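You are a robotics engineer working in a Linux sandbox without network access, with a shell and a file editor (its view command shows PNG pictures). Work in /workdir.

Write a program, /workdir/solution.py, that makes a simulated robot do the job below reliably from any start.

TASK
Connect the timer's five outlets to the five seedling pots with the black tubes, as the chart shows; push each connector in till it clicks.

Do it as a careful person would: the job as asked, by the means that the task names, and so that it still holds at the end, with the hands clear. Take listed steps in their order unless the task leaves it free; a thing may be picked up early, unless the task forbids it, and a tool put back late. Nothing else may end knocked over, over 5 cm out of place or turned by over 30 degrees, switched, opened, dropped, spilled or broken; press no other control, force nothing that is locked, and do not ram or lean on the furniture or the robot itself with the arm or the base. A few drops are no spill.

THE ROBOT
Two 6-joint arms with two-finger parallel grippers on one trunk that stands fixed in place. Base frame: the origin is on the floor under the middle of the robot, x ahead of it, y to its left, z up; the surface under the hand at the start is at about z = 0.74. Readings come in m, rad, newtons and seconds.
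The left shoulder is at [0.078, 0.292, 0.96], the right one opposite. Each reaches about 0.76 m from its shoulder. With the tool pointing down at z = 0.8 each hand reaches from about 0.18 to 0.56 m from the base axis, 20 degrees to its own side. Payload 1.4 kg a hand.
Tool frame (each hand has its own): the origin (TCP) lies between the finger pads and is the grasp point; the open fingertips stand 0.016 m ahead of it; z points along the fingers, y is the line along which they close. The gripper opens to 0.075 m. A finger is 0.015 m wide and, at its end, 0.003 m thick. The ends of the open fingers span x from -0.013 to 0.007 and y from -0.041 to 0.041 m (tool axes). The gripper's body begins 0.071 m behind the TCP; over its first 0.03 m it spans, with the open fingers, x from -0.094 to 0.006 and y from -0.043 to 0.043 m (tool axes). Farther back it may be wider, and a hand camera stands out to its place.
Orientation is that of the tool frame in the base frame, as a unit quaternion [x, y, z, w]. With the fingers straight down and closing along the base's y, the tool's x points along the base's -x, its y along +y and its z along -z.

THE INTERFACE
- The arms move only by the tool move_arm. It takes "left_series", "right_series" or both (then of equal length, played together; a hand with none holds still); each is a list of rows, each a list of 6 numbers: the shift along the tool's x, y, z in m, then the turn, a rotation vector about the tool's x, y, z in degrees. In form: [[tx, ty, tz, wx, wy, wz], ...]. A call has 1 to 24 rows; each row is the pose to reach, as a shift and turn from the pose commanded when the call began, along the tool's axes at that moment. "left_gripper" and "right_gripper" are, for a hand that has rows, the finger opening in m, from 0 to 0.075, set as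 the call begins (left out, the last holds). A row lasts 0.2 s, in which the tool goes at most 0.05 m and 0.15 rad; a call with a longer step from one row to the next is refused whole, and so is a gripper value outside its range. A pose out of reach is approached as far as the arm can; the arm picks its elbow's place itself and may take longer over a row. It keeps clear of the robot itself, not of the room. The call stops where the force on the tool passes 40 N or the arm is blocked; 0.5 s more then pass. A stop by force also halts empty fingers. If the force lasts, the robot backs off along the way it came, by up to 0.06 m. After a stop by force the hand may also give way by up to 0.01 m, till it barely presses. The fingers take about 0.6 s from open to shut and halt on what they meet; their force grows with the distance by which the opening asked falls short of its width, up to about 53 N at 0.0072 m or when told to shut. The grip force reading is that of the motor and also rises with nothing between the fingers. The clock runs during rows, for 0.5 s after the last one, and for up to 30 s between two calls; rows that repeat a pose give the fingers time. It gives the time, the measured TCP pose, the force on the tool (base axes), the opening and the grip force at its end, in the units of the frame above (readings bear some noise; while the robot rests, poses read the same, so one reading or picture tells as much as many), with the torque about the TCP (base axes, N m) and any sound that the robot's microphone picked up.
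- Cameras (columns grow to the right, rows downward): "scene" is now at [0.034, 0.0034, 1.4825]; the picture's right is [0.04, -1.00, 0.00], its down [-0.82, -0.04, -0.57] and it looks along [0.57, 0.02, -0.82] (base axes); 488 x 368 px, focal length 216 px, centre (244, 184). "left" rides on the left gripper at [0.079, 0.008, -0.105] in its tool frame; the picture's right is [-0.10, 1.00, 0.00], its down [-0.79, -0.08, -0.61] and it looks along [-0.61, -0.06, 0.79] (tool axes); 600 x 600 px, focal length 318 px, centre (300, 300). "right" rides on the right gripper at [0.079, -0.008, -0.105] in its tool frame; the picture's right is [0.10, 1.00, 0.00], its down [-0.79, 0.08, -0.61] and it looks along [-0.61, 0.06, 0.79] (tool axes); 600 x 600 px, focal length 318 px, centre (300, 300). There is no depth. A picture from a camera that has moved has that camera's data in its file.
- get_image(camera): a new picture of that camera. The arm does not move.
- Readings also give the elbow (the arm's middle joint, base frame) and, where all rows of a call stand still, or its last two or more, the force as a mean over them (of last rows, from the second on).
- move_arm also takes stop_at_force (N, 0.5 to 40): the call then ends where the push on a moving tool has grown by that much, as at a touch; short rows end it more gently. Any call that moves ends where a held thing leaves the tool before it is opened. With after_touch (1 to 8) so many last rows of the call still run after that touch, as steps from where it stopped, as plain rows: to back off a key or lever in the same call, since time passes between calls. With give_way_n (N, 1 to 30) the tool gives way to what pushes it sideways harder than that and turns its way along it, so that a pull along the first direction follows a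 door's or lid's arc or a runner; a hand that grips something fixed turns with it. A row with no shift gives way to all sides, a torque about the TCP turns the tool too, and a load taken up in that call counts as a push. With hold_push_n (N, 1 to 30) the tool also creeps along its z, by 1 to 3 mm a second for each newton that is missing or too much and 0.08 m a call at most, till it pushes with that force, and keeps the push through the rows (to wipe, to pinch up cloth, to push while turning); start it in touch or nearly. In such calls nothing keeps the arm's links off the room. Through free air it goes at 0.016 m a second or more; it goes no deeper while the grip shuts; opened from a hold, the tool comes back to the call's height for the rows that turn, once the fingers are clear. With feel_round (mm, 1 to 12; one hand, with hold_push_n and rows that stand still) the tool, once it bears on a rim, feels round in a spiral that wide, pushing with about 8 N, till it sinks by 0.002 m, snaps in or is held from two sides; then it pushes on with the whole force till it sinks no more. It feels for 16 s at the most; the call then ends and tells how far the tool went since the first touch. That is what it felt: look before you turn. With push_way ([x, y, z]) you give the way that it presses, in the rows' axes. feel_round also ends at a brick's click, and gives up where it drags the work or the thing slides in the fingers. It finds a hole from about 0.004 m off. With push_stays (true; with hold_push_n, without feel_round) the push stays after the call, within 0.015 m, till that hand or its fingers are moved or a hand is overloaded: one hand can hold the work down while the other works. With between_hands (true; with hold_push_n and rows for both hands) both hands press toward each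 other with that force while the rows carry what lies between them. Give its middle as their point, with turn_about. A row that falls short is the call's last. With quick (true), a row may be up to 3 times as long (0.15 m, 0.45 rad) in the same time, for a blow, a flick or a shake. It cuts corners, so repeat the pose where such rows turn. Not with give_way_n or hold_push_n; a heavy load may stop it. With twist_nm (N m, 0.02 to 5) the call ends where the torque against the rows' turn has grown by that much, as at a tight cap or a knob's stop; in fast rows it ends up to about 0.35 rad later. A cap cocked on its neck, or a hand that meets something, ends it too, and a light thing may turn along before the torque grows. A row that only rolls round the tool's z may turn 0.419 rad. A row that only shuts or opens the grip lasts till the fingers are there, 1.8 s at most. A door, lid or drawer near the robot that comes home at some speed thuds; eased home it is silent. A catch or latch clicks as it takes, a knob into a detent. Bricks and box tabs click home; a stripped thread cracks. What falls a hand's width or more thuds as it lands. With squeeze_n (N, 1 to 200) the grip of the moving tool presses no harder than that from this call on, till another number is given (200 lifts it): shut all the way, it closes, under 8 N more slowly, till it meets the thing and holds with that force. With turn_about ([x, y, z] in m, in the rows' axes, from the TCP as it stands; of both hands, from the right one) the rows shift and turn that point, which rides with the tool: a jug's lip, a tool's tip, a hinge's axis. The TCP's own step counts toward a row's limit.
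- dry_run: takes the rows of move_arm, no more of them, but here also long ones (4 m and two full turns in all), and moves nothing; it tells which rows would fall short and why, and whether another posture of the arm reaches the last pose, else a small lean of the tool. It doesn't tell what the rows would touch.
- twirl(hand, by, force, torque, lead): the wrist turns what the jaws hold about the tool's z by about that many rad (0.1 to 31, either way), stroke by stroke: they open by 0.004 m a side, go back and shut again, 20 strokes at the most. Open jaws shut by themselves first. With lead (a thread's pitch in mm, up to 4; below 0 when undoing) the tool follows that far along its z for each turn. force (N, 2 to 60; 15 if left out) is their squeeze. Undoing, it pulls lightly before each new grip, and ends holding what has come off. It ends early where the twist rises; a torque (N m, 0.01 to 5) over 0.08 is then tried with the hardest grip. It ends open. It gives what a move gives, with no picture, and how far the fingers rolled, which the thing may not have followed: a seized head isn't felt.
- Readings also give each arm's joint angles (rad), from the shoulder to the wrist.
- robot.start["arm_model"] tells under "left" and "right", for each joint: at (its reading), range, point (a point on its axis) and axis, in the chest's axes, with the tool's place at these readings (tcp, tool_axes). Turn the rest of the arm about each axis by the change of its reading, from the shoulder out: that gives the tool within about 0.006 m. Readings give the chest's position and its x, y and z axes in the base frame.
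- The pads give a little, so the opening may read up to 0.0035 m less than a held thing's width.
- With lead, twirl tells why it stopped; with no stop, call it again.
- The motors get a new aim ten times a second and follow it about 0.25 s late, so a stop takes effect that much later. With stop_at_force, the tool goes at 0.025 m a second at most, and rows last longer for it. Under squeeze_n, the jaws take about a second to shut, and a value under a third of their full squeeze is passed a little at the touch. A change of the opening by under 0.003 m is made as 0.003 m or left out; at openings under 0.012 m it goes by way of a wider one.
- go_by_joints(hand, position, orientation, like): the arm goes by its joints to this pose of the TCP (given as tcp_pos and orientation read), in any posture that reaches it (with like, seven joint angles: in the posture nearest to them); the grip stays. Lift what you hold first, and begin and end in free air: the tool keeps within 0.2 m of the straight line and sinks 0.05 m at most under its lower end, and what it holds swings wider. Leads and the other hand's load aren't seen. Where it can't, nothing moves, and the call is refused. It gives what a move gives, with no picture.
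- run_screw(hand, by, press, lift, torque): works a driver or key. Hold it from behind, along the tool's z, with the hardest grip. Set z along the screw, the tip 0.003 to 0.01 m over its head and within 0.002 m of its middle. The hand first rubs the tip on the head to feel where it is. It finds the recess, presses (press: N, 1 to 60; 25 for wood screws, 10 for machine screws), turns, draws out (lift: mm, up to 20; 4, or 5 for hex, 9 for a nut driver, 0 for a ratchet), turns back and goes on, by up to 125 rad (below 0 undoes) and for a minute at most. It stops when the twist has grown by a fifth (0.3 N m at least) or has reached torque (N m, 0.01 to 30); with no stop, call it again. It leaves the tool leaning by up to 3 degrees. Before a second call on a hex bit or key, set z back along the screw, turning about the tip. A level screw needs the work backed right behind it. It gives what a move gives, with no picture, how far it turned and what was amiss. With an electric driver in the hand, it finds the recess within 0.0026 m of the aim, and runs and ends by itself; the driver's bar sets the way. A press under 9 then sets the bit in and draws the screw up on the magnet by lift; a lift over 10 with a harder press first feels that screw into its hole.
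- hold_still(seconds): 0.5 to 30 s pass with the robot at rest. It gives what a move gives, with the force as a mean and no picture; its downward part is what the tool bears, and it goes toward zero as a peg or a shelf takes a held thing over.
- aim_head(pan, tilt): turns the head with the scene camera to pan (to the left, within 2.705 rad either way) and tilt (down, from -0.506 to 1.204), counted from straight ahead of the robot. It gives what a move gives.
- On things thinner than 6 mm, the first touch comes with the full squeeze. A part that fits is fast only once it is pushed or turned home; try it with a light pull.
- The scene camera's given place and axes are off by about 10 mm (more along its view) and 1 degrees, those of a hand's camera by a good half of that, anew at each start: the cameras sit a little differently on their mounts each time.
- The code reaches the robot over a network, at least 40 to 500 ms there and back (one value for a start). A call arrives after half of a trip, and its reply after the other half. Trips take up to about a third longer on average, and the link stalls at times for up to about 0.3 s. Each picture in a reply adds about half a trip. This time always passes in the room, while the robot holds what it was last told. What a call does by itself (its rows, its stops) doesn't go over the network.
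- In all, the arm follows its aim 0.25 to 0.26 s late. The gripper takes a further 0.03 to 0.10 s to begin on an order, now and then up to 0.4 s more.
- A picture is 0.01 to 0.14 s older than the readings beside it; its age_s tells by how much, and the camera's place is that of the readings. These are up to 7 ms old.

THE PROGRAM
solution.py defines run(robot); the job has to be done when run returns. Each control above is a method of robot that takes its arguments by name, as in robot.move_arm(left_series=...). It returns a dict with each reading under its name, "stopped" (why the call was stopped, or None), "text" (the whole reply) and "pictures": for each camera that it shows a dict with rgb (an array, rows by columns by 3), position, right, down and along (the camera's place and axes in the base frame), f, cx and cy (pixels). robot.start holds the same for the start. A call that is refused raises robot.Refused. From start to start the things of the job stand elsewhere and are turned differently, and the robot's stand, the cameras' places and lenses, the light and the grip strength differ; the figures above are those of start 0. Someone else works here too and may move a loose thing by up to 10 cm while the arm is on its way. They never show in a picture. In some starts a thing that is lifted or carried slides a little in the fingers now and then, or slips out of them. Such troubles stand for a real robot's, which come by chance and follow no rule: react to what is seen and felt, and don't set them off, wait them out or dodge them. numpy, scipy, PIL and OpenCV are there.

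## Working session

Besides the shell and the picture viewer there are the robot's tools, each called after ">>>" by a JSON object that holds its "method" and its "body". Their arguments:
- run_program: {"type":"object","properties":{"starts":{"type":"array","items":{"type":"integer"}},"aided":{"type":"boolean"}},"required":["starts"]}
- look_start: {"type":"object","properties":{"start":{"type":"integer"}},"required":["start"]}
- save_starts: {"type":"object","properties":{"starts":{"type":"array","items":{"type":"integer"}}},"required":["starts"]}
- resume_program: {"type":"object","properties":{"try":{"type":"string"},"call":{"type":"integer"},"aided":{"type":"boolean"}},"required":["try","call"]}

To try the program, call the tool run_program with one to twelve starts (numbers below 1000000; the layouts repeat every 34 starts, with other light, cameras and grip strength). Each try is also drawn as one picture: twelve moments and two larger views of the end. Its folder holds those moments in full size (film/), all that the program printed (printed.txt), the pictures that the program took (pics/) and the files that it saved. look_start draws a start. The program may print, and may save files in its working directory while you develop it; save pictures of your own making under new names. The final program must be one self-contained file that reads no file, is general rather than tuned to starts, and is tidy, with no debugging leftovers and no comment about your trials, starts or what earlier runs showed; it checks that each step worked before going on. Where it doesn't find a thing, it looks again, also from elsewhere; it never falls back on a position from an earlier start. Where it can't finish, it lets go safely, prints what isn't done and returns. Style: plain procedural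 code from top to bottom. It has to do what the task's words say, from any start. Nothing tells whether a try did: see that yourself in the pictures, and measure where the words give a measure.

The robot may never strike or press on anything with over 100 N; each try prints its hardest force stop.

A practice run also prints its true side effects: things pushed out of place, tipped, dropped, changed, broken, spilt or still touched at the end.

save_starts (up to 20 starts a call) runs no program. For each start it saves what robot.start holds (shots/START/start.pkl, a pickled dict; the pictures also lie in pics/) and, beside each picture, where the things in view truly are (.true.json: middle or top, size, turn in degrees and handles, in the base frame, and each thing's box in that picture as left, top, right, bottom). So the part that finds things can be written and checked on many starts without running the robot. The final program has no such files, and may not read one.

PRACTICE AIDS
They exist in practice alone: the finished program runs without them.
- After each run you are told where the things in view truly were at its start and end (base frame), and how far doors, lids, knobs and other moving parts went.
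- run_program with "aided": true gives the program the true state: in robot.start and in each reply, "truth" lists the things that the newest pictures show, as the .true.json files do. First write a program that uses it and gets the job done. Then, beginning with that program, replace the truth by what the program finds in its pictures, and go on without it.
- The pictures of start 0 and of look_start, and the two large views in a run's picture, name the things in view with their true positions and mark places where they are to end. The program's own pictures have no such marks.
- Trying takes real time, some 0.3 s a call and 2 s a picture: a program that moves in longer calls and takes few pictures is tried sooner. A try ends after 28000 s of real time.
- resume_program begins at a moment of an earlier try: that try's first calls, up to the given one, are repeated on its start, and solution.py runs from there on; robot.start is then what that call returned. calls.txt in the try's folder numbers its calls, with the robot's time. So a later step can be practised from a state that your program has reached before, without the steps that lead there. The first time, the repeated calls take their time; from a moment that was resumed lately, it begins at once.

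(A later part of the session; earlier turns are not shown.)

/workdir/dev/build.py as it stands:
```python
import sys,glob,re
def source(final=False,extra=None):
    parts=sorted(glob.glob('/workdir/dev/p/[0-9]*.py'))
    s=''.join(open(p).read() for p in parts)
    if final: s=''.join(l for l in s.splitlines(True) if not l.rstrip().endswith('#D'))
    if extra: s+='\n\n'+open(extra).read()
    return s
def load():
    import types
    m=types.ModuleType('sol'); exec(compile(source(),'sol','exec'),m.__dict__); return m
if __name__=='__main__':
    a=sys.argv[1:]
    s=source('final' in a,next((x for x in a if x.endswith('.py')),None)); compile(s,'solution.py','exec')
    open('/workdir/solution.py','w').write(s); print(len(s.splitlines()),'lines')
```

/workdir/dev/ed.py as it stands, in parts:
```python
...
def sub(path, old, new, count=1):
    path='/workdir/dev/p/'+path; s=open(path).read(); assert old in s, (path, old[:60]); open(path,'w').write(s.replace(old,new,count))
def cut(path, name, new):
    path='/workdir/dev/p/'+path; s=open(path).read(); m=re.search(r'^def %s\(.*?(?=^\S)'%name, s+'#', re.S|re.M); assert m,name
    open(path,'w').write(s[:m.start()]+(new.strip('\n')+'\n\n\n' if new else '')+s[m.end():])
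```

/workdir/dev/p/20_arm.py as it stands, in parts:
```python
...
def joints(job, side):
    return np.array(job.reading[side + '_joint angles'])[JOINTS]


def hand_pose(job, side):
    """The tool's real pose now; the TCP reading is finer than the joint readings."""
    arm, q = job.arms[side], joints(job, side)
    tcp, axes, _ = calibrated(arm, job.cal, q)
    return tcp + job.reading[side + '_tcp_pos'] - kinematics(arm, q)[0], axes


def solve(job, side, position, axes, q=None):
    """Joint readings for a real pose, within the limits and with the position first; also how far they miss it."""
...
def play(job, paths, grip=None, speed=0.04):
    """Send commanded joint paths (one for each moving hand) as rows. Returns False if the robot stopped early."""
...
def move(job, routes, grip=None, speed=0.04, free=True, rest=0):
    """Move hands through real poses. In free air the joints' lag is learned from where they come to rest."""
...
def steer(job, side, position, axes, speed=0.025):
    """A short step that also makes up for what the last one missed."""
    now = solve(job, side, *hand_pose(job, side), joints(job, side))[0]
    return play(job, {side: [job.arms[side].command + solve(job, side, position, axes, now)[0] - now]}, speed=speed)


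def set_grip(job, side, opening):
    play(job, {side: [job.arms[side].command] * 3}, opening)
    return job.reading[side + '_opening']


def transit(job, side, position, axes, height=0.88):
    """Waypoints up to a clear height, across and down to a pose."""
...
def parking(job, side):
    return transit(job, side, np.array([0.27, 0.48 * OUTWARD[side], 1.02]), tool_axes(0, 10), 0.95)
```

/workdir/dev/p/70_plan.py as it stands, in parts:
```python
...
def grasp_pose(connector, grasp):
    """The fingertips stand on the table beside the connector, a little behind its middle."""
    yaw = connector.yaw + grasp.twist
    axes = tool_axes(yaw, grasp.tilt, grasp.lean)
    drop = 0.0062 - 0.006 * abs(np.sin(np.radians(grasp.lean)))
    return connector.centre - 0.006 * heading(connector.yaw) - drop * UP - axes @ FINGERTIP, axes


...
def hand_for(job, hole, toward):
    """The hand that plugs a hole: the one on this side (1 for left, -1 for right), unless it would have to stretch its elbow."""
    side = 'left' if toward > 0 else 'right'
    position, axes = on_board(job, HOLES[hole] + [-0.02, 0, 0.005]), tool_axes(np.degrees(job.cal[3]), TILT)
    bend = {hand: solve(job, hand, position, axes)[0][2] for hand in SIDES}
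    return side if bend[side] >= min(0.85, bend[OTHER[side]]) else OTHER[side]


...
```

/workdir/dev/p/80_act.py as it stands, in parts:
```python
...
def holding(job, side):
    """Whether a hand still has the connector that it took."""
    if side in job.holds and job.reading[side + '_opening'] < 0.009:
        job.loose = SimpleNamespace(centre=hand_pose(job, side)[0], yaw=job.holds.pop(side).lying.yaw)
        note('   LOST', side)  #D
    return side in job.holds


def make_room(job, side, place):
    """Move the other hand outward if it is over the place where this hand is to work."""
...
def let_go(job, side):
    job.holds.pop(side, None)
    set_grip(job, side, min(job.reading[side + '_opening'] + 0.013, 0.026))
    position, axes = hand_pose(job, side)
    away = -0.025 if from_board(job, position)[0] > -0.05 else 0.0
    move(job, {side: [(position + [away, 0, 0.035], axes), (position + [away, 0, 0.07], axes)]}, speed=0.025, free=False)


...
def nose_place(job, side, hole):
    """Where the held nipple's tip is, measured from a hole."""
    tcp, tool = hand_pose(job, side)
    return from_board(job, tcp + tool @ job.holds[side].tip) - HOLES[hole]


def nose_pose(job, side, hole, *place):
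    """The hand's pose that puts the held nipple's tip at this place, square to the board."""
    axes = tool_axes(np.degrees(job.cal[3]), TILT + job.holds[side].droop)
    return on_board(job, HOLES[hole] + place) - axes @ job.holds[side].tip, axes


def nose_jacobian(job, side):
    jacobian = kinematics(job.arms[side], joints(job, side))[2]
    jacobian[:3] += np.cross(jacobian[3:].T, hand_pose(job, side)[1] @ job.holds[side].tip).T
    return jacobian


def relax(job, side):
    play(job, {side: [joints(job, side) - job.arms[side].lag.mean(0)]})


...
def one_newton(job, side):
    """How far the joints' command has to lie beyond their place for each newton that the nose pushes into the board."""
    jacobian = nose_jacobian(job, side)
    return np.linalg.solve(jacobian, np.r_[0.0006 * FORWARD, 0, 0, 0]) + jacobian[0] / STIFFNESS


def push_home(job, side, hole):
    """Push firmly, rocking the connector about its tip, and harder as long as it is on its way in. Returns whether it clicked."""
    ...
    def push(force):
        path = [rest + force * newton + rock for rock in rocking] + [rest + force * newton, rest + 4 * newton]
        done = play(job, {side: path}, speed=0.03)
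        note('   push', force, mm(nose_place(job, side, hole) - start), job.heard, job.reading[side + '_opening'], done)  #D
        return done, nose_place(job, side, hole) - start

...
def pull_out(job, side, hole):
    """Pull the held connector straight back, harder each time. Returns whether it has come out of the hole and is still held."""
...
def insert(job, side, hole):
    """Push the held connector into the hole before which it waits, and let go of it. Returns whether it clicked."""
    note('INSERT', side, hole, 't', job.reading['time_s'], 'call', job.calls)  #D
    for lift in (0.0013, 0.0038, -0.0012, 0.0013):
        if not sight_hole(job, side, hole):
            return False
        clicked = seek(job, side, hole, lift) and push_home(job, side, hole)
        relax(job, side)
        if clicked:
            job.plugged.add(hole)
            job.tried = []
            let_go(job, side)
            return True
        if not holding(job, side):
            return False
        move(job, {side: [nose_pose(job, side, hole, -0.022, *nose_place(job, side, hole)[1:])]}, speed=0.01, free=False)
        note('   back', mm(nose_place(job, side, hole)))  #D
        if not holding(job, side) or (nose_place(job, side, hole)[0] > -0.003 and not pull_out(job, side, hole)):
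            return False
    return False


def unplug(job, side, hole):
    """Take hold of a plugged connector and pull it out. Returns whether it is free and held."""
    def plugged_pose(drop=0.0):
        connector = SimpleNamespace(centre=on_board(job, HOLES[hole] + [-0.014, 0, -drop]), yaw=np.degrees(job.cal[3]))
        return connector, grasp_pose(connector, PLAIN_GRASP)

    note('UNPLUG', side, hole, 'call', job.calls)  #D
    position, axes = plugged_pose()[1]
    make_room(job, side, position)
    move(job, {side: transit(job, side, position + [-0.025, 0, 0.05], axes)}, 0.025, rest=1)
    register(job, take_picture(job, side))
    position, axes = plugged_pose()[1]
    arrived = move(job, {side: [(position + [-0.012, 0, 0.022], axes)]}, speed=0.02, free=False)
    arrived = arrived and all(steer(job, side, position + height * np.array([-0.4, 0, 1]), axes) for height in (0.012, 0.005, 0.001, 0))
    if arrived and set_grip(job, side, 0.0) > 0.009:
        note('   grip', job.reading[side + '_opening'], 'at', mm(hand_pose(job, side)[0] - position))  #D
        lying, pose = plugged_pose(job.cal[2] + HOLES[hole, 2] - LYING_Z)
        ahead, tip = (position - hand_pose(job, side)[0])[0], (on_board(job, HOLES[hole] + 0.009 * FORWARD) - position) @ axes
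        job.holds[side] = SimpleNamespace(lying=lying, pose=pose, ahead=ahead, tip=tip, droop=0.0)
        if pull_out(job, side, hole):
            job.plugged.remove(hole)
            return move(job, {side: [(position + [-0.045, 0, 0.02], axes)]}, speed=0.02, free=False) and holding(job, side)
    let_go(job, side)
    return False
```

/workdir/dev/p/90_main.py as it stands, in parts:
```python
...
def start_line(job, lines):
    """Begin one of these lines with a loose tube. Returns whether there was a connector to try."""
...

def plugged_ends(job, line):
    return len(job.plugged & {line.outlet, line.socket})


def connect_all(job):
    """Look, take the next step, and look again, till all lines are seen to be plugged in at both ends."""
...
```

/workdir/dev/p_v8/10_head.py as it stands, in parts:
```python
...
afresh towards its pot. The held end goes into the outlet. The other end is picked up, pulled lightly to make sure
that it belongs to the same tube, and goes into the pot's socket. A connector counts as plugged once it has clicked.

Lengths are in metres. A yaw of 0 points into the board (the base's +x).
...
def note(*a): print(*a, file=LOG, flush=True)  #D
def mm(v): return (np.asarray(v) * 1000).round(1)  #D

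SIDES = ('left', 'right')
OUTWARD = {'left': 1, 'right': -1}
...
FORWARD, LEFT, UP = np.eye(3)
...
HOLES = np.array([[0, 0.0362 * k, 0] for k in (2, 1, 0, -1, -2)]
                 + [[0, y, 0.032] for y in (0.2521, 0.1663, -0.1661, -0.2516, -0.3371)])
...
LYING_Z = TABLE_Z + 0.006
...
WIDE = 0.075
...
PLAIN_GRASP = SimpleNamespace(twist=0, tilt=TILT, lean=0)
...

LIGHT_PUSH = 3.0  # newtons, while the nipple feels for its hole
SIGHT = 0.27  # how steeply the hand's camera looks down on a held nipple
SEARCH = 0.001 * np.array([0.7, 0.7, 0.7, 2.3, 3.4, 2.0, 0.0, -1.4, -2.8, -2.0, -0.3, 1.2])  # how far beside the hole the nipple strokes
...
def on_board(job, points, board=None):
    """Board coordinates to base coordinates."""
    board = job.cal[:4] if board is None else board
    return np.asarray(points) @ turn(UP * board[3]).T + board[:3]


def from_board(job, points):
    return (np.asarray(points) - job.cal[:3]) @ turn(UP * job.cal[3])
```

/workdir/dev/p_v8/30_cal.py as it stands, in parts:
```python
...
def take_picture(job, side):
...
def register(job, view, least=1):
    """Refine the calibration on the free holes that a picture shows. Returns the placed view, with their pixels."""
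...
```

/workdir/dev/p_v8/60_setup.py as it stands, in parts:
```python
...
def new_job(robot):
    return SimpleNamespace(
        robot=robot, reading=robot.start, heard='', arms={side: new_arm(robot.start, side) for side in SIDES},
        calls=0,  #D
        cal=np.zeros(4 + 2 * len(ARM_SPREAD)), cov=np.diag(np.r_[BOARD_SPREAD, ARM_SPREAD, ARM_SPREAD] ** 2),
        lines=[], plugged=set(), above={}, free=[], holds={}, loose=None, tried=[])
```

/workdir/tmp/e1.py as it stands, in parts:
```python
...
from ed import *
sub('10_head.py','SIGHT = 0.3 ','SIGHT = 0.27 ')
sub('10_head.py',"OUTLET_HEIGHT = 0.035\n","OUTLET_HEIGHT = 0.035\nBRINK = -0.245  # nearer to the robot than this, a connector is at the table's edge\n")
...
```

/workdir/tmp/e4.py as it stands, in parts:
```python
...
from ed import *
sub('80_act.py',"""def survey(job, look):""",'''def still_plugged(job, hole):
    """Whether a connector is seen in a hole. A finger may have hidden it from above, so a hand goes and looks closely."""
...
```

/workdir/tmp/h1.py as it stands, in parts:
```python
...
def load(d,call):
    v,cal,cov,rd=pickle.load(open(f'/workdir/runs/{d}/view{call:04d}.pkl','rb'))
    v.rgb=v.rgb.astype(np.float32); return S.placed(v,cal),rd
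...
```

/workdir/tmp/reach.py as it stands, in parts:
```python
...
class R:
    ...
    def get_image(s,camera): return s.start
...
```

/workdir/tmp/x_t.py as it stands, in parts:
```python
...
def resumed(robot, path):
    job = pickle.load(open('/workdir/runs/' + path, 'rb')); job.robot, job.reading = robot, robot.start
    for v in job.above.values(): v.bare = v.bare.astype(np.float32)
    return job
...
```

View /workdir/tmp/a.png

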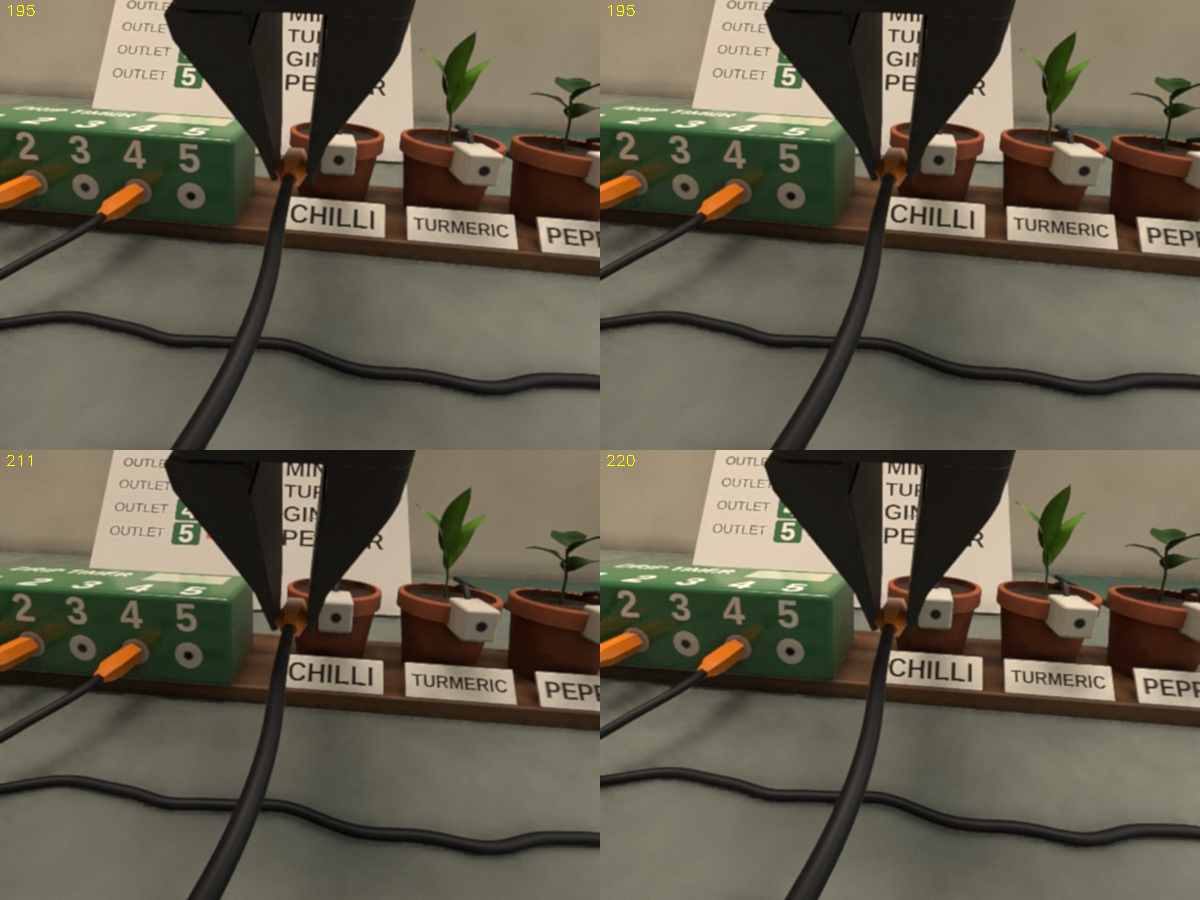

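```bash
cd /workdir && python3 - <<'E'
import sys; sys.path.insert(0,'dev')
from ed import sub,cut
s=open('dev/p/80_act.py').read()
s=s[:s.index('def unplug(')]+'''def grip_plugged(job, side, hole):
    """Take hold of a plugged connector. Returns whether it is held."""
    def plugged_pose(drop=0.0):
        connector = SimpleNamespace(centre=on_board(job, HOLES[hole] + [-0.014, 0, -drop]), yaw=np.degrees(job.cal[3]))
        return connector, grasp_pose(connector, PLAIN_GRASP)

    position, axes = plugged_pose()[1]
    make_room(job, side, position)
    move(job, {side: transit(job, side, position + [-0.025, 0, 0.05], axes)}, 0.025, rest=1)
    register(job, take_picture(job, side))
    position, axes = plugged_pose()[1]
    arrived = move(job, {side: [(position + [-0.012, 0, 0.022], axes)]}, speed=0.02, free=False)
    arrived = arrived and all(steer(job, side, position + height * np.array([-0.4, 0, 1]), axes) for height in (0.012, 0.005, 0.001, 0))
    note('   arrived', arrived, mm(hand_pose(job, side)[0] - position))  #D
    if not arrived or set_grip(job, side, 0.0) < 0.009:
        let_go(job, side)
        return False
    note('   grip', job.reading[side + '_opening'], 'at', mm(hand_pose(job, side)[0] - position))  #D
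    lying, pose = plugged_pose(job.cal[2] + HOLES[hole, 2] - LYING_Z)
    ahead, tip = (position - hand_pose(job, side)[0])[0], (on_board(job, HOLES[hole] + 0.009 * FORWARD) - position) @ axes
    job.holds[side] = SimpleNamespace(lying=lying, pose=pose, ahead=ahead, tip=tip, droop=0.0)
    return True


def unplug(job, side, hole):
    """Pull a plugged connector out. Returns whether it is free and held."""
    note('UNPLUG', side, hole, 'call', job.calls)  #D
    if not grip_plugged(job, side, hole):
        return False
    if not pull_out(job, side, hole):
        let_go(job, side)
        return False
    job.plugged.remove(hole)
    return move(job, {side: [nose_pose(job, side, hole, -0.036, 0, 0.02)]}, speed=0.02, free=False) and holding(job, side)


'''
open('dev/p/80_act.py','w').write(s)
sub('80_act.py','''            job.plugged.add(hole)
            job.tried = []
''','''            job.doubtful, job.plugged, job.tried = job.plugged, job.plugged | {hole}, []
''')
sub('60_setup.py',"lines=[], plugged=set(), above={}","lines=[], plugged=set(), doubtful=set(), above={}")
sub('90_main.py','''def plugged_ends(job, line):''','''def press_again(job):
    """Push the earlier connectors home once more, since a tube that was drawn past can loosen one without pulling it out."""
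    for side in SIDES:
        for hole in sorted(job.doubtful, key=lambda hole: -OUTWARD[side] * HOLES[hole, 1]):
            note('PRESS', side, hole, 'call', job.calls) if hand_for(job, hole, HOLES[hole, 1]) == side else None  #D
            if hand_for(job, hole, HOLES[hole, 1]) == side and grip_plugged(job, side, hole):
                push_home(job, side, hole)
                relax(job, side)
                let_go(job, side)
                job.doubtful.remove(hole)
        move(job, {side: parking(job, side)})


def plugged_ends(job, line):''')
E
sed -n '/^def plugged_ends/,$p' dev/p/90_main.py
```

```text
def plugged_ends(job, line):
    return len(job.plugged & {line.outlet, line.socket})


def connect_all(job):
    """Look, take the next step, and look again, till all lines are seen to be plugged in at both ends."""
    fruitless = 0
    for _ in range(60):
        survey(job, fruitless)
        begun = [line for line in job.lines if plugged_ends(job, line) == 1]
        waiting = [line for line in job.lines if plugged_ends(job, line) == 0]
        if not begun and not waiting:
            return
        if job.reading['time_s'] > MAXTIME: raise GiveUp('time')  #D
        if begun and begun[0].outlet in FORCE: FORCE.remove(begun[0].outlet); begun[0].patience = 0  #D
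        if begun:
            acted = finish_line(job, begun[0]) if begun[0].patience > 0 else restart_line(job, begun[0])
        else:
            acted = start_line(job, waiting)
        fruitless = 0 if acted else fruitless + 1
        if fruitless > 4:
            raise GiveUp('no further connector could be found and grasped')
    raise GiveUp('too many attempts have failed')


def run(robot):
    job = new_job(robot)
    try:
        move(job, {side: parking(job, side) for side in SIDES}, WIDE)
        job.cal[:4] = find_board(job)
        views = []
        for side in SIDES:
            views += calibrate_hand(job, side)
            move(job, {side: parking(job, side)})
        job.lines = plan_lines(job, read_chart(job, views))
        note('LINES', [(l.outlet, l.socket, l.side) for l in job.lines], job.cal[:4])  #D
        connect_all(job)
        print('All five outlets are connected as the chart shows.')
    except (GiveUp, robot.Refused) as reason:
        done = {line.outlet for line in job.lines if plugged_ends(job, line) == 2}
        print('Not connected: outlet', ', '.join(str(k + 1) for k in range(5) if k not in done), '-', reason)
        for side in list(job.holds):
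            lay_aside(job, side)
    except Exception:  #D
        note(traceback.format_exc()); print(traceback.format_exc()[-600:])  #D
    print('plugged', len(job.plugged), 'time', job.reading['time_s'])  #D
    move(job, {side: parking(job, side) for side in SIDES}, WIDE)
MAXTIME = 2600; FORCE = set()  #D
```

```bash
cd /workdir && python3 - <<'E'
import sys; sys.path.insert(0,'dev')
from ed import sub,cut
sub('80_act.py','''            job.doubtful, job.plugged, job.tried = job.plugged, job.plugged | {hole}, []
''','''            job.doubtful, job.tried = set(job.plugged), []
            job.plugged.add(hole)
''')
sub('90_main.py','''    """Push the earlier connectors home once more, since a tube that was drawn past can loosen one without pulling it out."""
''','''    """Push the earlier connectors home once more: a tube that is drawn past can loosen one. Returns whether all were pushed."""
''')
sub('90_main.py','''        move(job, {side: parking(job, side)})


def plugged_ends''','''        move(job, {side: parking(job, side)})
    return not job.doubtful


def plugged_ends''')
sub('90_main.py','''        if not begun and not waiting:
            return
        if job.reading''','''        if job.reading''')
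sub('90_main.py','''        else:
            acted = start_line(job, waiting)
''','''        elif waiting:
            acted = start_line(job, waiting)
        elif job.doubtful:
            acted = press_again(job)
        else:
            return
''')
sub('90_main.py','''        print('Not connected: outlet', ', '.join(str(k + 1) for k in range(5) if k not in done), '-', reason)
''','''        print('Not finished: %s. Outlets not connected: %s' % (reason, [k + 1 for k in range(5) if k not in done] or 'none'))
''')
sub('10_head.py','''that it belongs to the same tube, and goes into the pot's socket. A connector counts as plugged once it has clicked.
''','''that it belongs to the same tube, and goes into the pot's socket. A connector counts as plugged once it has clicked,
and for as long as it is seen in its hole. At the end the connectors are pushed home once more.
''')
E
cat tmp/res.py - > tmp/x_t.py <<'E'

def run(robot):
    job = resumed(robot, '039_start133/job0391.pkl')
    job.doubtful = job.plugged - {9}
    print([t['centre'] for t in robot.get_image(camera='right')['truth'] if 'connector' in t['name']])
    print(press_again(job))
    connect_all(job)
    move(job, {side: parking(job, side) for side in SIDES}, WIDE)
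E
python3 dev/build.py tmp/x_t.py
```

```text
1455 lines
```

>>> {"method": "resume_program", "body": {"try": "039_start133", "call": 391, "aided": true}}

```text
start 133: the program ran to its end; ended at 887 s after 131 calls; force stops 0; side effects: none; picture: runs/041_start133/film.png
truly, at the start (base frame, m): drip tube middle [0.25, -0.124, 0.743]; tube connector middle [0.261, 0.13, 0.746], turned -3.0 degrees; tube connector middle [0.238, -0.377, 0.746], turned 177.0 degrees; drip tube middle [0.28, -0.061, 0.743]; tube connector middle [0.27, 0.193, 0.746], turned 2.0 degrees; tube connector middle [0.29, -0.314, 0.746], turned -178.0 degrees; drip tube middle [0.372, 0.035, 0.746]; tube connector middle [0.407, 0.286, 0.746], turned -16.0 degrees; tube connector middle [0.325, -0.213, 0.746], turned 162.0 degrees; drip tube middle [0.363, -0.125, 0.745]; tube connector middle [0.39, 0.128, 0.746], turned -5.0 degrees; tube connector middle [0.329, -0.376, 0.746], turned 171.0 degrees; drip tube middle [0.431, -0.036, 0.743]; tube connector middle [0.434, 0.218, 0.746], turned -1.0 degrees; tube connector middle [0.429, -0.29, 0.746], turned 179.0 degrees
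truly, at the end (base frame, m): drip tube middle [0.324, -0.074, 0.764]; tube connector middle [0.442, -0.175, 0.808], turned -90.0 degrees; tube connector middle [0.442, 0.062, 0.776], turned -90.0 degrees; drip tube middle [0.33, -0.157, 0.77]; tube connector middle [0.438, -0.261, 0.808], turned -89.0 degrees; tube connector middle [0.442, -0.011, 0.776], turned -88.0 degrees; drip tube middle [0.318, 0.062, 0.764]; tube connector middle [0.442, -0.046, 0.776], turned -90.0 degrees; tube connector middle [0.442, 0.155, 0.808], turned -90.0 degrees; drip tube middle [0.318, 0.14, 0.768]; tube connector middle [0.442, 0.026, 0.775], turned -90.0 degrees; tube connector middle [0.442, 0.239, 0.808], turned -89.0 degrees; drip tube middle [0.324, -0.22, 0.771]; tube connector middle [0.442, -0.082, 0.776], turned -88.0 degrees; tube connector middle [0.442, -0.345, 0.808], turned -90.0 degrees; brown sampler box right lid wing middle [0.299, 0.611, 0.741], turned to 0.0 degrees (shut 90.0, open 0.0)
truly, parts that move: brown sampler box lid flap turns from 90 (shut) to 0 (open) degrees: -0 at the start, -0 to -0 on the way, -0 at the end; brown sampler box lid turns from 90 (shut) to 0 (open) degrees: -0 at the start, -0 to -0 on the way, -0 at the end; brown sampler box left lid wing turns from 90 (shut) to 0 (open) degrees: 0 at the start, 0 to 0 on the way, 0 at the end; brown sampler box right lid wing turns from 90 (shut) to 0 (open) degrees: 0 at the start, 0 to 0 on the way, 0 at the end
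[[0.442, -0.175, 0.807], [0.44, 0.062, 0.776], [0.44, -0.261, 0.807], [0.44, -0.01, 0.776], [0.44, -0.046, 0.776], [0.442, 0.155, 0.808], [0.44, 0.026, 0.775], [0.442, 0.24, 0.808], [0.44, -0.083, 0.776], [0.442, -0.345, 0.808]]
True
```

```bash
cd /workdir && grep -v -E "moved|absorbed" runs/041_start133/log.txt | cut -c1-150; cat > tmp/depth.py <<'E'
import glob,sys,pickle,numpy as np
sys.path.insert(0,'dev'); import build; m=build.load()
from types import SimpleNamespace
for run in sys.argv[1:]:
    last={}
    print(run)
    for f in sorted(glob.glob('runs/%s/view*.pkl'%run)):
        v,cal,cov,rd=pickle.load(open(f,'rb')); job=SimpleNamespace(cal=cal)
        if int(f[-8:-4])<28: continue
        for t in v.truth or []:
            if 'connector' not in t['name']: continue
            p=m.from_board(job,t['centre'])+[0.014,0,0]
            d=np.linalg.norm(m.HOLES-p,axis=1)
            if d.min()<0.02 and abs(t['centre'][2]-(0.776 if d.argmin()<5 else 0.808))<0.002:
                h=int(d.argmin()); L=last.setdefault(h,[])
                if not L or L[-1][1]!=t['centre'][0]: L.append((int(f[-8:-4]),t['centre'][0]))
    for h,L in last.items(): print('  ',h,L)
E
python3 tmp/depth.py 041_start133 037_start94 037_start87 037_start95
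```

```text
PRESS left 5 call 391
   holes left call 393 [] of 3 dots
   arrived True [ 4.2 -1.3  2.9]
   grip 0.0125 at [ 4.1 -0.4  2.7]
   push 16 [ 1.4 -0.8  0.2]  0.0123 True
PRESS left 6 call 403
   holes left call 405 [] of 5 dots
   arrived True [ 0.4  0.1 -0.3]
   grip 0.0123 at [ 1.   0.6 -0.5]
   push 16 [ 0.4 -1.6  0.7]  0.0123 True
PRESS left 0 call 415
   holes left call 417 [] of 11 dots
   arrived True [ 2.1 -1.2  2.1]
   grip 0.0123 at [1.5 0.8 1.6]
   push 16 [ 2.6 -0.6  0.5]  0.0123 True
   push 19 [ 2.1 -1.2  0.8]  0.0123 True
   push 24 [ 2.2 -1.   0.6]  0.0123 True
PRESS left 1 call 429
   holes left call 431 [] of 10 dots
   arrived True [-0.6  0.3 -1.6]
   grip 0.0125 at [-1.1  1.4 -1.9]
   push 16 [ 2.1 -0.2  0.3]  0.0123 True
   push 19 [ 2.5 -0.4  1.2]  0.0123 True
   push 24 [ 2.2 -0.2  0.3]  0.0123 True
PRESS right 8 call 444
   holes right call 446 [] of 14 dots
   arrived True [ 1.4 -0.5  1. ]
   grip 0.0125 at [ 1.5 -0.3  0.9]
   push 16 [ 3.1 -0.6  0.8]  0.0123 True
   push 19 [ 3.2 -0.4  0.8]  0.0123 True
   call 455 t 786.5 ['stopped in row 10 (right hand): the arm was blocked; the commanded pose is now the measured one']
   push 24 [-0.7 -0.6 -0.2]  0.0123 False
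PRESS right 7 call 459
   ASTRAY right [  9.  16.   6. -60.  33.  -9.] call 460
   holes right call 462 [] of 7 dots
   arrived True [0.3 1.  0.5]
   grip 0.0125 at [0.1 0.7 0.5]
   push 16 [ 1.6 -2.   0.4]  0.0123 True
PRESS right 4 call 472
   holes right call 474 [] of 7 dots
   arrived True [3.1 2.5 2.2]
   grip 0.0125 at [2.5 0.4 1.3]
   push 16 [ 3.2 -1.5  0.8]  0.0123 True
   push 19 [ 3.4 -1.9  0.6]  0.0123 True
   push 24 [ 3.2 -1.6  0.6]  0.0123 True
PRESS right 3 call 486
   holes right call 488 [] of 12 dots
   arrived True [-0.7  0.8  0.7]
   grip 0.0109 at [ 0.  -0.3  0.2]
   push 16 [ 2.9 -1.   0.8]  0.0108 True
   push 19 [ 2.6 -0.9  0.6]  0.0108 True
   push 24 [ 2.7 -1.   0.6]  0.0108 True
PRESS right 2 call 500
   holes right call 502 [] of 13 dots
   arrived True [1.1 0.4 1.2]
   grip 0.0125 at [ 0.5 -0.2  1. ]
   push 16 [ 3.1 -1.5  0.6]  0.0123 True
   push 19 [ 3.1 -1.3  0.3]  0.0123 True
   push 24 [ 3.  -1.3  0.3]  0.0123 True
   holes left call 517 [] of 7 dots
   holes right call 518 [] of 9 dots
   seated {0: [np.float32(1.0), np.float32(1.0)], 1: [np.float32(1.0), np.float32(1.0)], 2: [np.float32(1.0), np.float32(1.0)], 3: [np.float32(1.0), n
   holes right call 520 [] of 7 dots
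   CLOSE 9 1.0
SURVEY 0 t 884.6 plugged {0, 1, 2, 3, 4, 5, 6, 7, 8, 9} []
041_start133
   7 [(393, 0.442)]
   0 [(393, 0.44), (431, 0.442)]
   8 [(393, 0.44), (462, 0.438)]
   2 [(393, 0.44), (517, 0.442)]
   6 [(393, 0.442)]
   1 [(393, 0.44), (446, 0.442)]
   5 [(393, 0.442)]
   4 [(393, 0.44), (488, 0.442)]
   9 [(393, 0.442)]
   3 [(405, 0.44), (502, 0.442)]
037_start94
   0 [(58, 0.492), (74, 0.49)]
   7 [(87, 0.492)]
   3 [(117, 0.492), (133, 0.49)]
   6 [(144, 0.492)]
   1 [(189, 0.492), (205, 0.49)]
   5 [(217, 0.492)]
   2 [(266, 0.492), (282, 0.49)]
   8 [(294, 0.492)]
   4 [(352, 0.492), (368, 0.49)]
   9 [(380, 0.492)]
037_start87
   3 [(57, 0.442), (73, 0.44)]
   6 [(86, 0.442)]
   0 [(178, 0.442), (194, 0.44)]
   7 [(217, 0.442)]
   2 [(252, 0.442), (268, 0.44)]
   8 [(283, 0.442)]
   4 [(312, 0.442), (328, 0.44)]
   9 [(411, 0.442)]
   1 [(482, 0.442), (498, 0.44)]
   5 [(511, 0.442)]
037_start95
   0 [(60, 0.542), (76, 0.54)]
   7 [(88, 0.542)]
   2 [(119, 0.542), (135, 0.54)]
   8 [(147, 0.542)]
   3 [(178, 0.542), (194, 0.54)]
   6 [(207, 0.542)]
   1 [(252, 0.542), (268, 0.541)]
   5 [(280, 0.542)]
   4 [(309, 0.542), (325, 0.54)]
   9 [(337, 0.542)]
```

```bash
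cd /workdir && cat runs/0[23]*/log.txt | grep -E "^   push" | awk '{f=$2; s=($0~/snap/)?"snap":"-"; print f,s,$NF}' | sort | uniq -c | sort -k2,2n -k3
```

```text
     32 16 - True
    920 16 snap True
     15 19 - True
      5 19 snap True
      4 24 - False
      5 24 - True
      3 24 snap False
      3 24 snap True
```

```bash
cd /workdir && python3 - <<'E'
import sys; sys.path.insert(0,'dev')
from ed import sub,cut
cut('80_act.py','push_home','''def push(job, side, hole, start, force):
    """Push the held connector in from a start with a force (N), rocking it about its tip. Returns False if the robot stopped."""
    jacobian, newton = nose_jacobian(job, side), one_newton(job, side)
    rest = solve(job, side, *nose_pose(job, side, hole, *start), joints(job, side))[0] - job.arms[side].lag.mean(0)
    rocking = [np.linalg.solve(jacobian, 0.05 * np.array([0, 0, 0, 0, np.cos(a), np.sin(a)])) for a in np.arange(6) * np.pi / 3]
    path = [rest + force * newton + rock for rock in rocking] + [rest + force * newton, rest + 4 * newton]
    done = play(job, {side: path}, speed=0.03)  #D
    note('   push', force, mm(nose_place(job, side, hole) - start), job.heard, job.reading[side + '_opening'], done)  #D
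    return done  #D
    return play(job, {side: path}, speed=0.03)


def push_home(job, side, hole):
    """Push firmly, and harder as long as the connector is on its way in. Returns whether it clicked."""
    start, job.heard = nose_place(job, side, hole), ''
    for force in (FIRM_PUSH, FIRM_PUSH + 3, FIRM_PUSH + 8):
        done = push(job, side, hole, start, force)
        shift = nose_place(job, side, hole) - start
        if 'snap' in job.heard:
            if not done or shift[0] < 0.0065:
                push(job, side, hole, start, FIRM_PUSH)  # it has clicked, but may stand a little short of home
            return True
        if not done or np.linalg.norm(shift[1:]) > 0.005 or not 0.0017 < shift[0] < 0.012:
            break
    return False
''')
sub('10_head.py','''LIGHT_PUSH = 3.0  # newtons, while the nipple feels for its hole
''','''LIGHT_PUSH, FIRM_PUSH = 3.0, 16.0  # newtons, while the nipple feels for its hole and to drive it home
''')
sub('80_act.py','''            job.doubtful, job.tried = set(job.plugged), []
            job.plugged.add(hole)
''','''            job.plugged.add(hole)
            job.pressed, job.tried = set(), []
''')
sub('60_setup.py',"doubtful=set()","pressed=set()")
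cut('90_main.py','press_again','''def press_again(job):
    """Push the connectors home once more, since a pull on a tube can leave one standing proud. Returns whether all were pushed."""
    for side in SIDES:
        holes = [hole for hole in job.plugged - job.pressed if hand_for(job, hole, HOLES[hole, 1]) == side]
        for hole in sorted(holes, key=lambda hole: -OUTWARD[side] * HOLES[hole, 1]):
            note('PRESS', side, hole, 'call', job.calls)  #D
            if grip_plugged(job, side, hole):
                if push(job, side, hole, nose_place(job, side, hole), FIRM_PUSH) and holding(job, side):
                    job.pressed.add(hole)
                relax(job, side)
                let_go(job, side)
        move(job, {side: parking(job, side)})
    return job.pressed == job.plugged
''')
sub('90_main.py','elif job.doubtful:','elif job.pressed != job.plugged:')
E
cat tmp/res.py - > tmp/x_t.py <<'E'

def run(robot):
    job = resumed(robot, '039_start133/job0391.pkl')
    job.pressed = set()
    print(press_again(job))
    connect_all(job)
    move(job, {side: parking(job, side) for side in SIDES}, WIDE)
E
python3 dev/build.py tmp/x_t.py
```

```text
1458 lines
```

>>> {"method": "resume_program", "body": {"try": "039_start133", "call": 391, "aided": true}}

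```text
start 133: the program ran to its end; ended at 856 s after 128 calls; force stops 0; side effects: none; picture: runs/042_start133/film.png
truly, at the start (base frame, m): drip tube middle [0.25, -0.124, 0.743]; tube connector middle [0.261, 0.13, 0.746], turned -3.0 degrees; tube connector middle [0.238, -0.377, 0.746], turned 177.0 degrees; drip tube middle [0.28, -0.061, 0.743]; tube connector middle [0.27, 0.193, 0.746], turned 2.0 degrees; tube connector middle [0.29, -0.314, 0.746], turned -178.0 degrees; drip tube middle [0.372, 0.035, 0.746]; tube connector middle [0.407, 0.286, 0.746], turned -16.0 degrees; tube connector middle [0.325, -0.213, 0.746], turned 162.0 degrees; drip tube middle [0.363, -0.125, 0.745]; tube connector middle [0.39, 0.128, 0.746], turned -5.0 degrees; tube connector middle [0.329, -0.376, 0.746], turned 171.0 degrees; drip tube middle [0.431, -0.036, 0.743]; tube connector middle [0.434, 0.218, 0.746], turned -1.0 degrees; tube connector middle [0.429, -0.29, 0.746], turned 179.0 degrees
truly, at the end (base frame, m): drip tube middle [0.325, -0.074, 0.764]; tube connector middle [0.442, -0.175, 0.808], turned -90.0 degrees; tube connector middle [0.442, 0.062, 0.776], turned -90.0 degrees; drip tube middle [0.331, -0.157, 0.768]; tube connector middle [0.442, -0.26, 0.807], turned -90.0 degrees; tube connector middle [0.442, -0.011, 0.776], turned -88.0 degrees; drip tube middle [0.318, 0.062, 0.764]; tube connector middle [0.442, -0.046, 0.775], turned -91.0 degrees; tube connector middle [0.442, 0.155, 0.808], turned -90.0 degrees; drip tube middle [0.319, 0.14, 0.768]; tube connector middle [0.442, 0.026, 0.775], turned -89.0 degrees; tube connector middle [0.442, 0.24, 0.808], turned -89.0 degrees; drip tube middle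 [0.324, -0.221, 0.772]; tube connector middle [0.442, -0.082, 0.776], turned -90.0 degrees; tube connector middle [0.442, -0.345, 0.808], turned -90.0 degrees; brown sampler box right lid wing middle [0.299, 0.611, 0.741], turned to 0.0 degrees (shut 90.0, open 0.0)
truly, parts that move: brown sampler box lid flap turns from 90 (shut) to 0 (open) degrees: -0 at the start, -0 to -0 on the way, -0 at the end; brown sampler box lid turns from 90 (shut) to 0 (open) degrees: -0 at the start, -0 to -0 on the way, -0 at the end; brown sampler box left lid wing turns from 90 (shut) to 0 (open) degrees: 0 at the start, 0 to 0 on the way, 0 at the end; brown sampler box right lid wing turns from 90 (shut) to 0 (open) degrees: 0 at the start, 0 to 0 on the way, 0 at the end
True
```

```bash
cd /workdir && cp -r dev/p dev/p_v9 && python3 dev/build.py final && cp solution.py tmp/before_wrap.py && awk 'length>120' solution.py | wc -l && awk 'length>130{print FILENAME":"FNR": "$0}' solution.py; python3 -c "import black" ; python3 -c "import autopep8"; python3 -c "import pyflakes"
```

```text
1381 lines
64
solution.py:54:     (-0.1, 0.05, -0.057), (-0.05, 0.05, -0.065), (0.006, 0.05, -0.071), (-0.1, 0.05, -0.11), (0.03, 0.04, -0.17), (0.1, 0.025, -0.112))])
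solution.py:59: FIRM_GRASPS = sorted((abs(twist) / 30 + abs(lean) / 10, twist, TILT, lean) for twist in (0, -15, 15, -30, 30) for lean in (0, -10, 10))
solution.py:61:                     for twist in (0, -20, 20, -40, 40) for flip in (0, 180) for tilt in (TILT, 12.0) for lean in (0, -14, 14, -28, 28))
solution.py:65: SEARCH = 0.001 * np.array([0.7, 0.7, 0.7, 2.3, 3.4, 2.0, 0.0, -1.4, -2.8, -2.0, -0.3, 1.2])  # how far beside the hole the nipple strokes
solution.py:226:             between = turn(k * swing) @ axes if last is None else calibrated(job.arms[side], job.cal, first + k * (last - first))[1]
solution.py:513:         centre=centre, axes=axes, yaw=wrap(yaw + 23 * best[2]), pixels=pixels[distance < 1.5], distance=view.f / scale, side=view.arm.side,
solution.py:565:     origin, shape, least = (job.cal[:2] + [0.15, 0.62], (340, 860), 0.35) if near is None else (near.centre[:2] + 0.075, (100, 100), 0.2)
solution.py:577:             fits = [fit_connector(view, centre + shift * heading(way), way) for way in (yaw, yaw + 180) for shift in (-0.002, 0.008)]
solution.py:581:                 beside = [sample(view, view.lit, fit, np.linspace(-0.014, 0.004, 7), [offset]) for offset in (-0.016, -0.012, 0, 0.012, 0.016)]
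solution.py:633:         rows, columns = (slice(low[letters].min() - 1, (low + size)[letters].max() + 1) for low, size in ((y, height), (x, width)))
solution.py:647:     sizes = [(width, round(width * stretch * word.shape[0] / word.shape[1])) for width in range(60, 122, 2) for stretch in (0.9, 1.1)]
solution.py:648:     return max(cv2.matchTemplate(strip, cv2.resize(word, size, interpolation=cv2.INTER_AREA), cv2.TM_CCOEFF_NORMED).max() for size in sizes)
solution.py:721:     fingers = [[x, side * (opening / 2 + thickness), z] for z, front, thickness in FINGER for x in (0.006, front) for side in (-1, 1)]
solution.py:727:     return np.any(z < top) or np.any(z[len(fingers):] < 0.012 - OUTLET_HEIGHT) or np.any(np.all(np.abs(points) < STAND + margin, axis=1))
solution.py:873:             spots[-1].cost += max(10 * (length - reach), 3 * (reach - length)) + 0.02 * abs(wrap(yaw - bearing)) + 3 * abs(x + 0.12)
solution.py:1076:     route = [(np.r_[hold.pose[0][:2], 0.82], hold.pose[1])] + [(tail + (TAUT + extra) * direction, axes) for extra in (-0.05, 0.035)]
solution.py:1119:     if not move(job, {side: [nose_pose(job, side, hole, x, 0, lift - SIGHT * x) for x in (-0.022, -0.012)]}, speed=0.02, free=False):
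solution.py:1179:     """Bring the held connector in front of a hole. The hand goes near the board before it turns, so that the tube's bow sweeps less."""
solution.py:1188:     """Look at a hole and at the held connector beside it, from further aside while a finger hides it. Returns whether both are fit."""
solution.py:1245:     arrived = arrived and all(steer(job, side, position + height * np.array([-0.4, 0, 1]), axes) for height in (0.012, 0.005, 0.001, 0))
solution.py:1326:     """Push the connectors home once more, since a pull on a tube can leave one standing proud. Returns whether all were pushed."""Traceback (most recent call last):
  File "<string>", line 1, in <module>
    import black
ModuleNotFoundError: No module named 'black'
Traceback (most recent call last):
  File "<string>", line 1, in <module>
    import autopep8
ModuleNotFoundError: No module named 'autopep8'
Traceback (most recent call last):
  File "<string>", line 1, in <module>
    import pyflakes
ModuleNotFoundError: No module named 'pyflakes'
```

```bash
cd /workdir && wc -l dev/p/*.py solution.py && cat dev/build.py && cat tmp/lint.py
```

```text
   121 dev/p/10_head.py
   177 dev/p/20_arm.py
   181 dev/p/30_cal.py
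   137 dev/p/40_see.py
    84 dev/p/50_chart.py
    38 dev/p/60_setup.py
   180 dev/p/70_plan.py
   395 dev/p/80_act.py
   125 dev/p/90_main.py
  1381 solution.py
  2819 total
import sys,glob,re
def source(final=False,extra=None):
    parts=sorted(glob.glob('/workdir/dev/p/[0-9]*.py'))
    s=''.join(open(p).read() for p in parts)
    if final: s=''.join(l for l in s.splitlines(True) if not l.rstrip().endswith('#D'))
    if extra: s+='\n\n'+open(extra).read()
    return s
def load():
    import types
    m=types.ModuleType('sol'); exec(compile(source(),'sol','exec'),m.__dict__); return m
if __name__=='__main__':
    a=sys.argv[1:]
    s=source('final' in a,next((x for x in a if x.endswith('.py')),None)); compile(s,'solution.py','exec')
    open('/workdir/solution.py','w').write(s); print(len(s.splitlines()),'lines')
import ast,builtins,sys
src=open('/workdir/solution.py').read(); tree=ast.parse(src)
top=set(dir(builtins))
for n in tree.body:
    if isinstance(n,(ast.FunctionDef,ast.ClassDef)): top.add(n.name)
    elif isinstance(n,(ast.Import,ast.ImportFrom)): top|={(a.asname or a.name) for a in n.names}
    else: top|={x.id for x in ast.walk(n) if isinstance(x,ast.Name) and isinstance(x.ctx,ast.Store)}
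used=set()
for f in tree.body:
    loc={x.id for x in ast.walk(f) if isinstance(x,ast.Name) and isinstance(x.ctx,ast.Store)}|{a.arg for x in ast.walk(f) if isinstance(x,ast.arguments) for a in x.args+([x.vararg] if x.vararg else [])+([x.kwarg] if x.kwarg else [])}|{x.name for x in ast.walk(f) if isinstance(x,(ast.FunctionDef,ast.ExceptHandler))}
    loads={x.id for x in ast.walk(f) if isinstance(x,ast.Name) and isinstance(x.ctx,ast.Load)}
    used|=loads
    for n in loads-loc-top: print('undefined',getattr(f,'name',''),n)
    if isinstance(f,ast.FunctionDef):
        for n in loc-loads-{'_',f.name}: print('unused local',f.name,n)
print('unused top',top-set(dir(builtins))-used-{'run'})
print('longest',max(map(len,[l for l in src.splitlines() if not l.endswith('#D')])))
```

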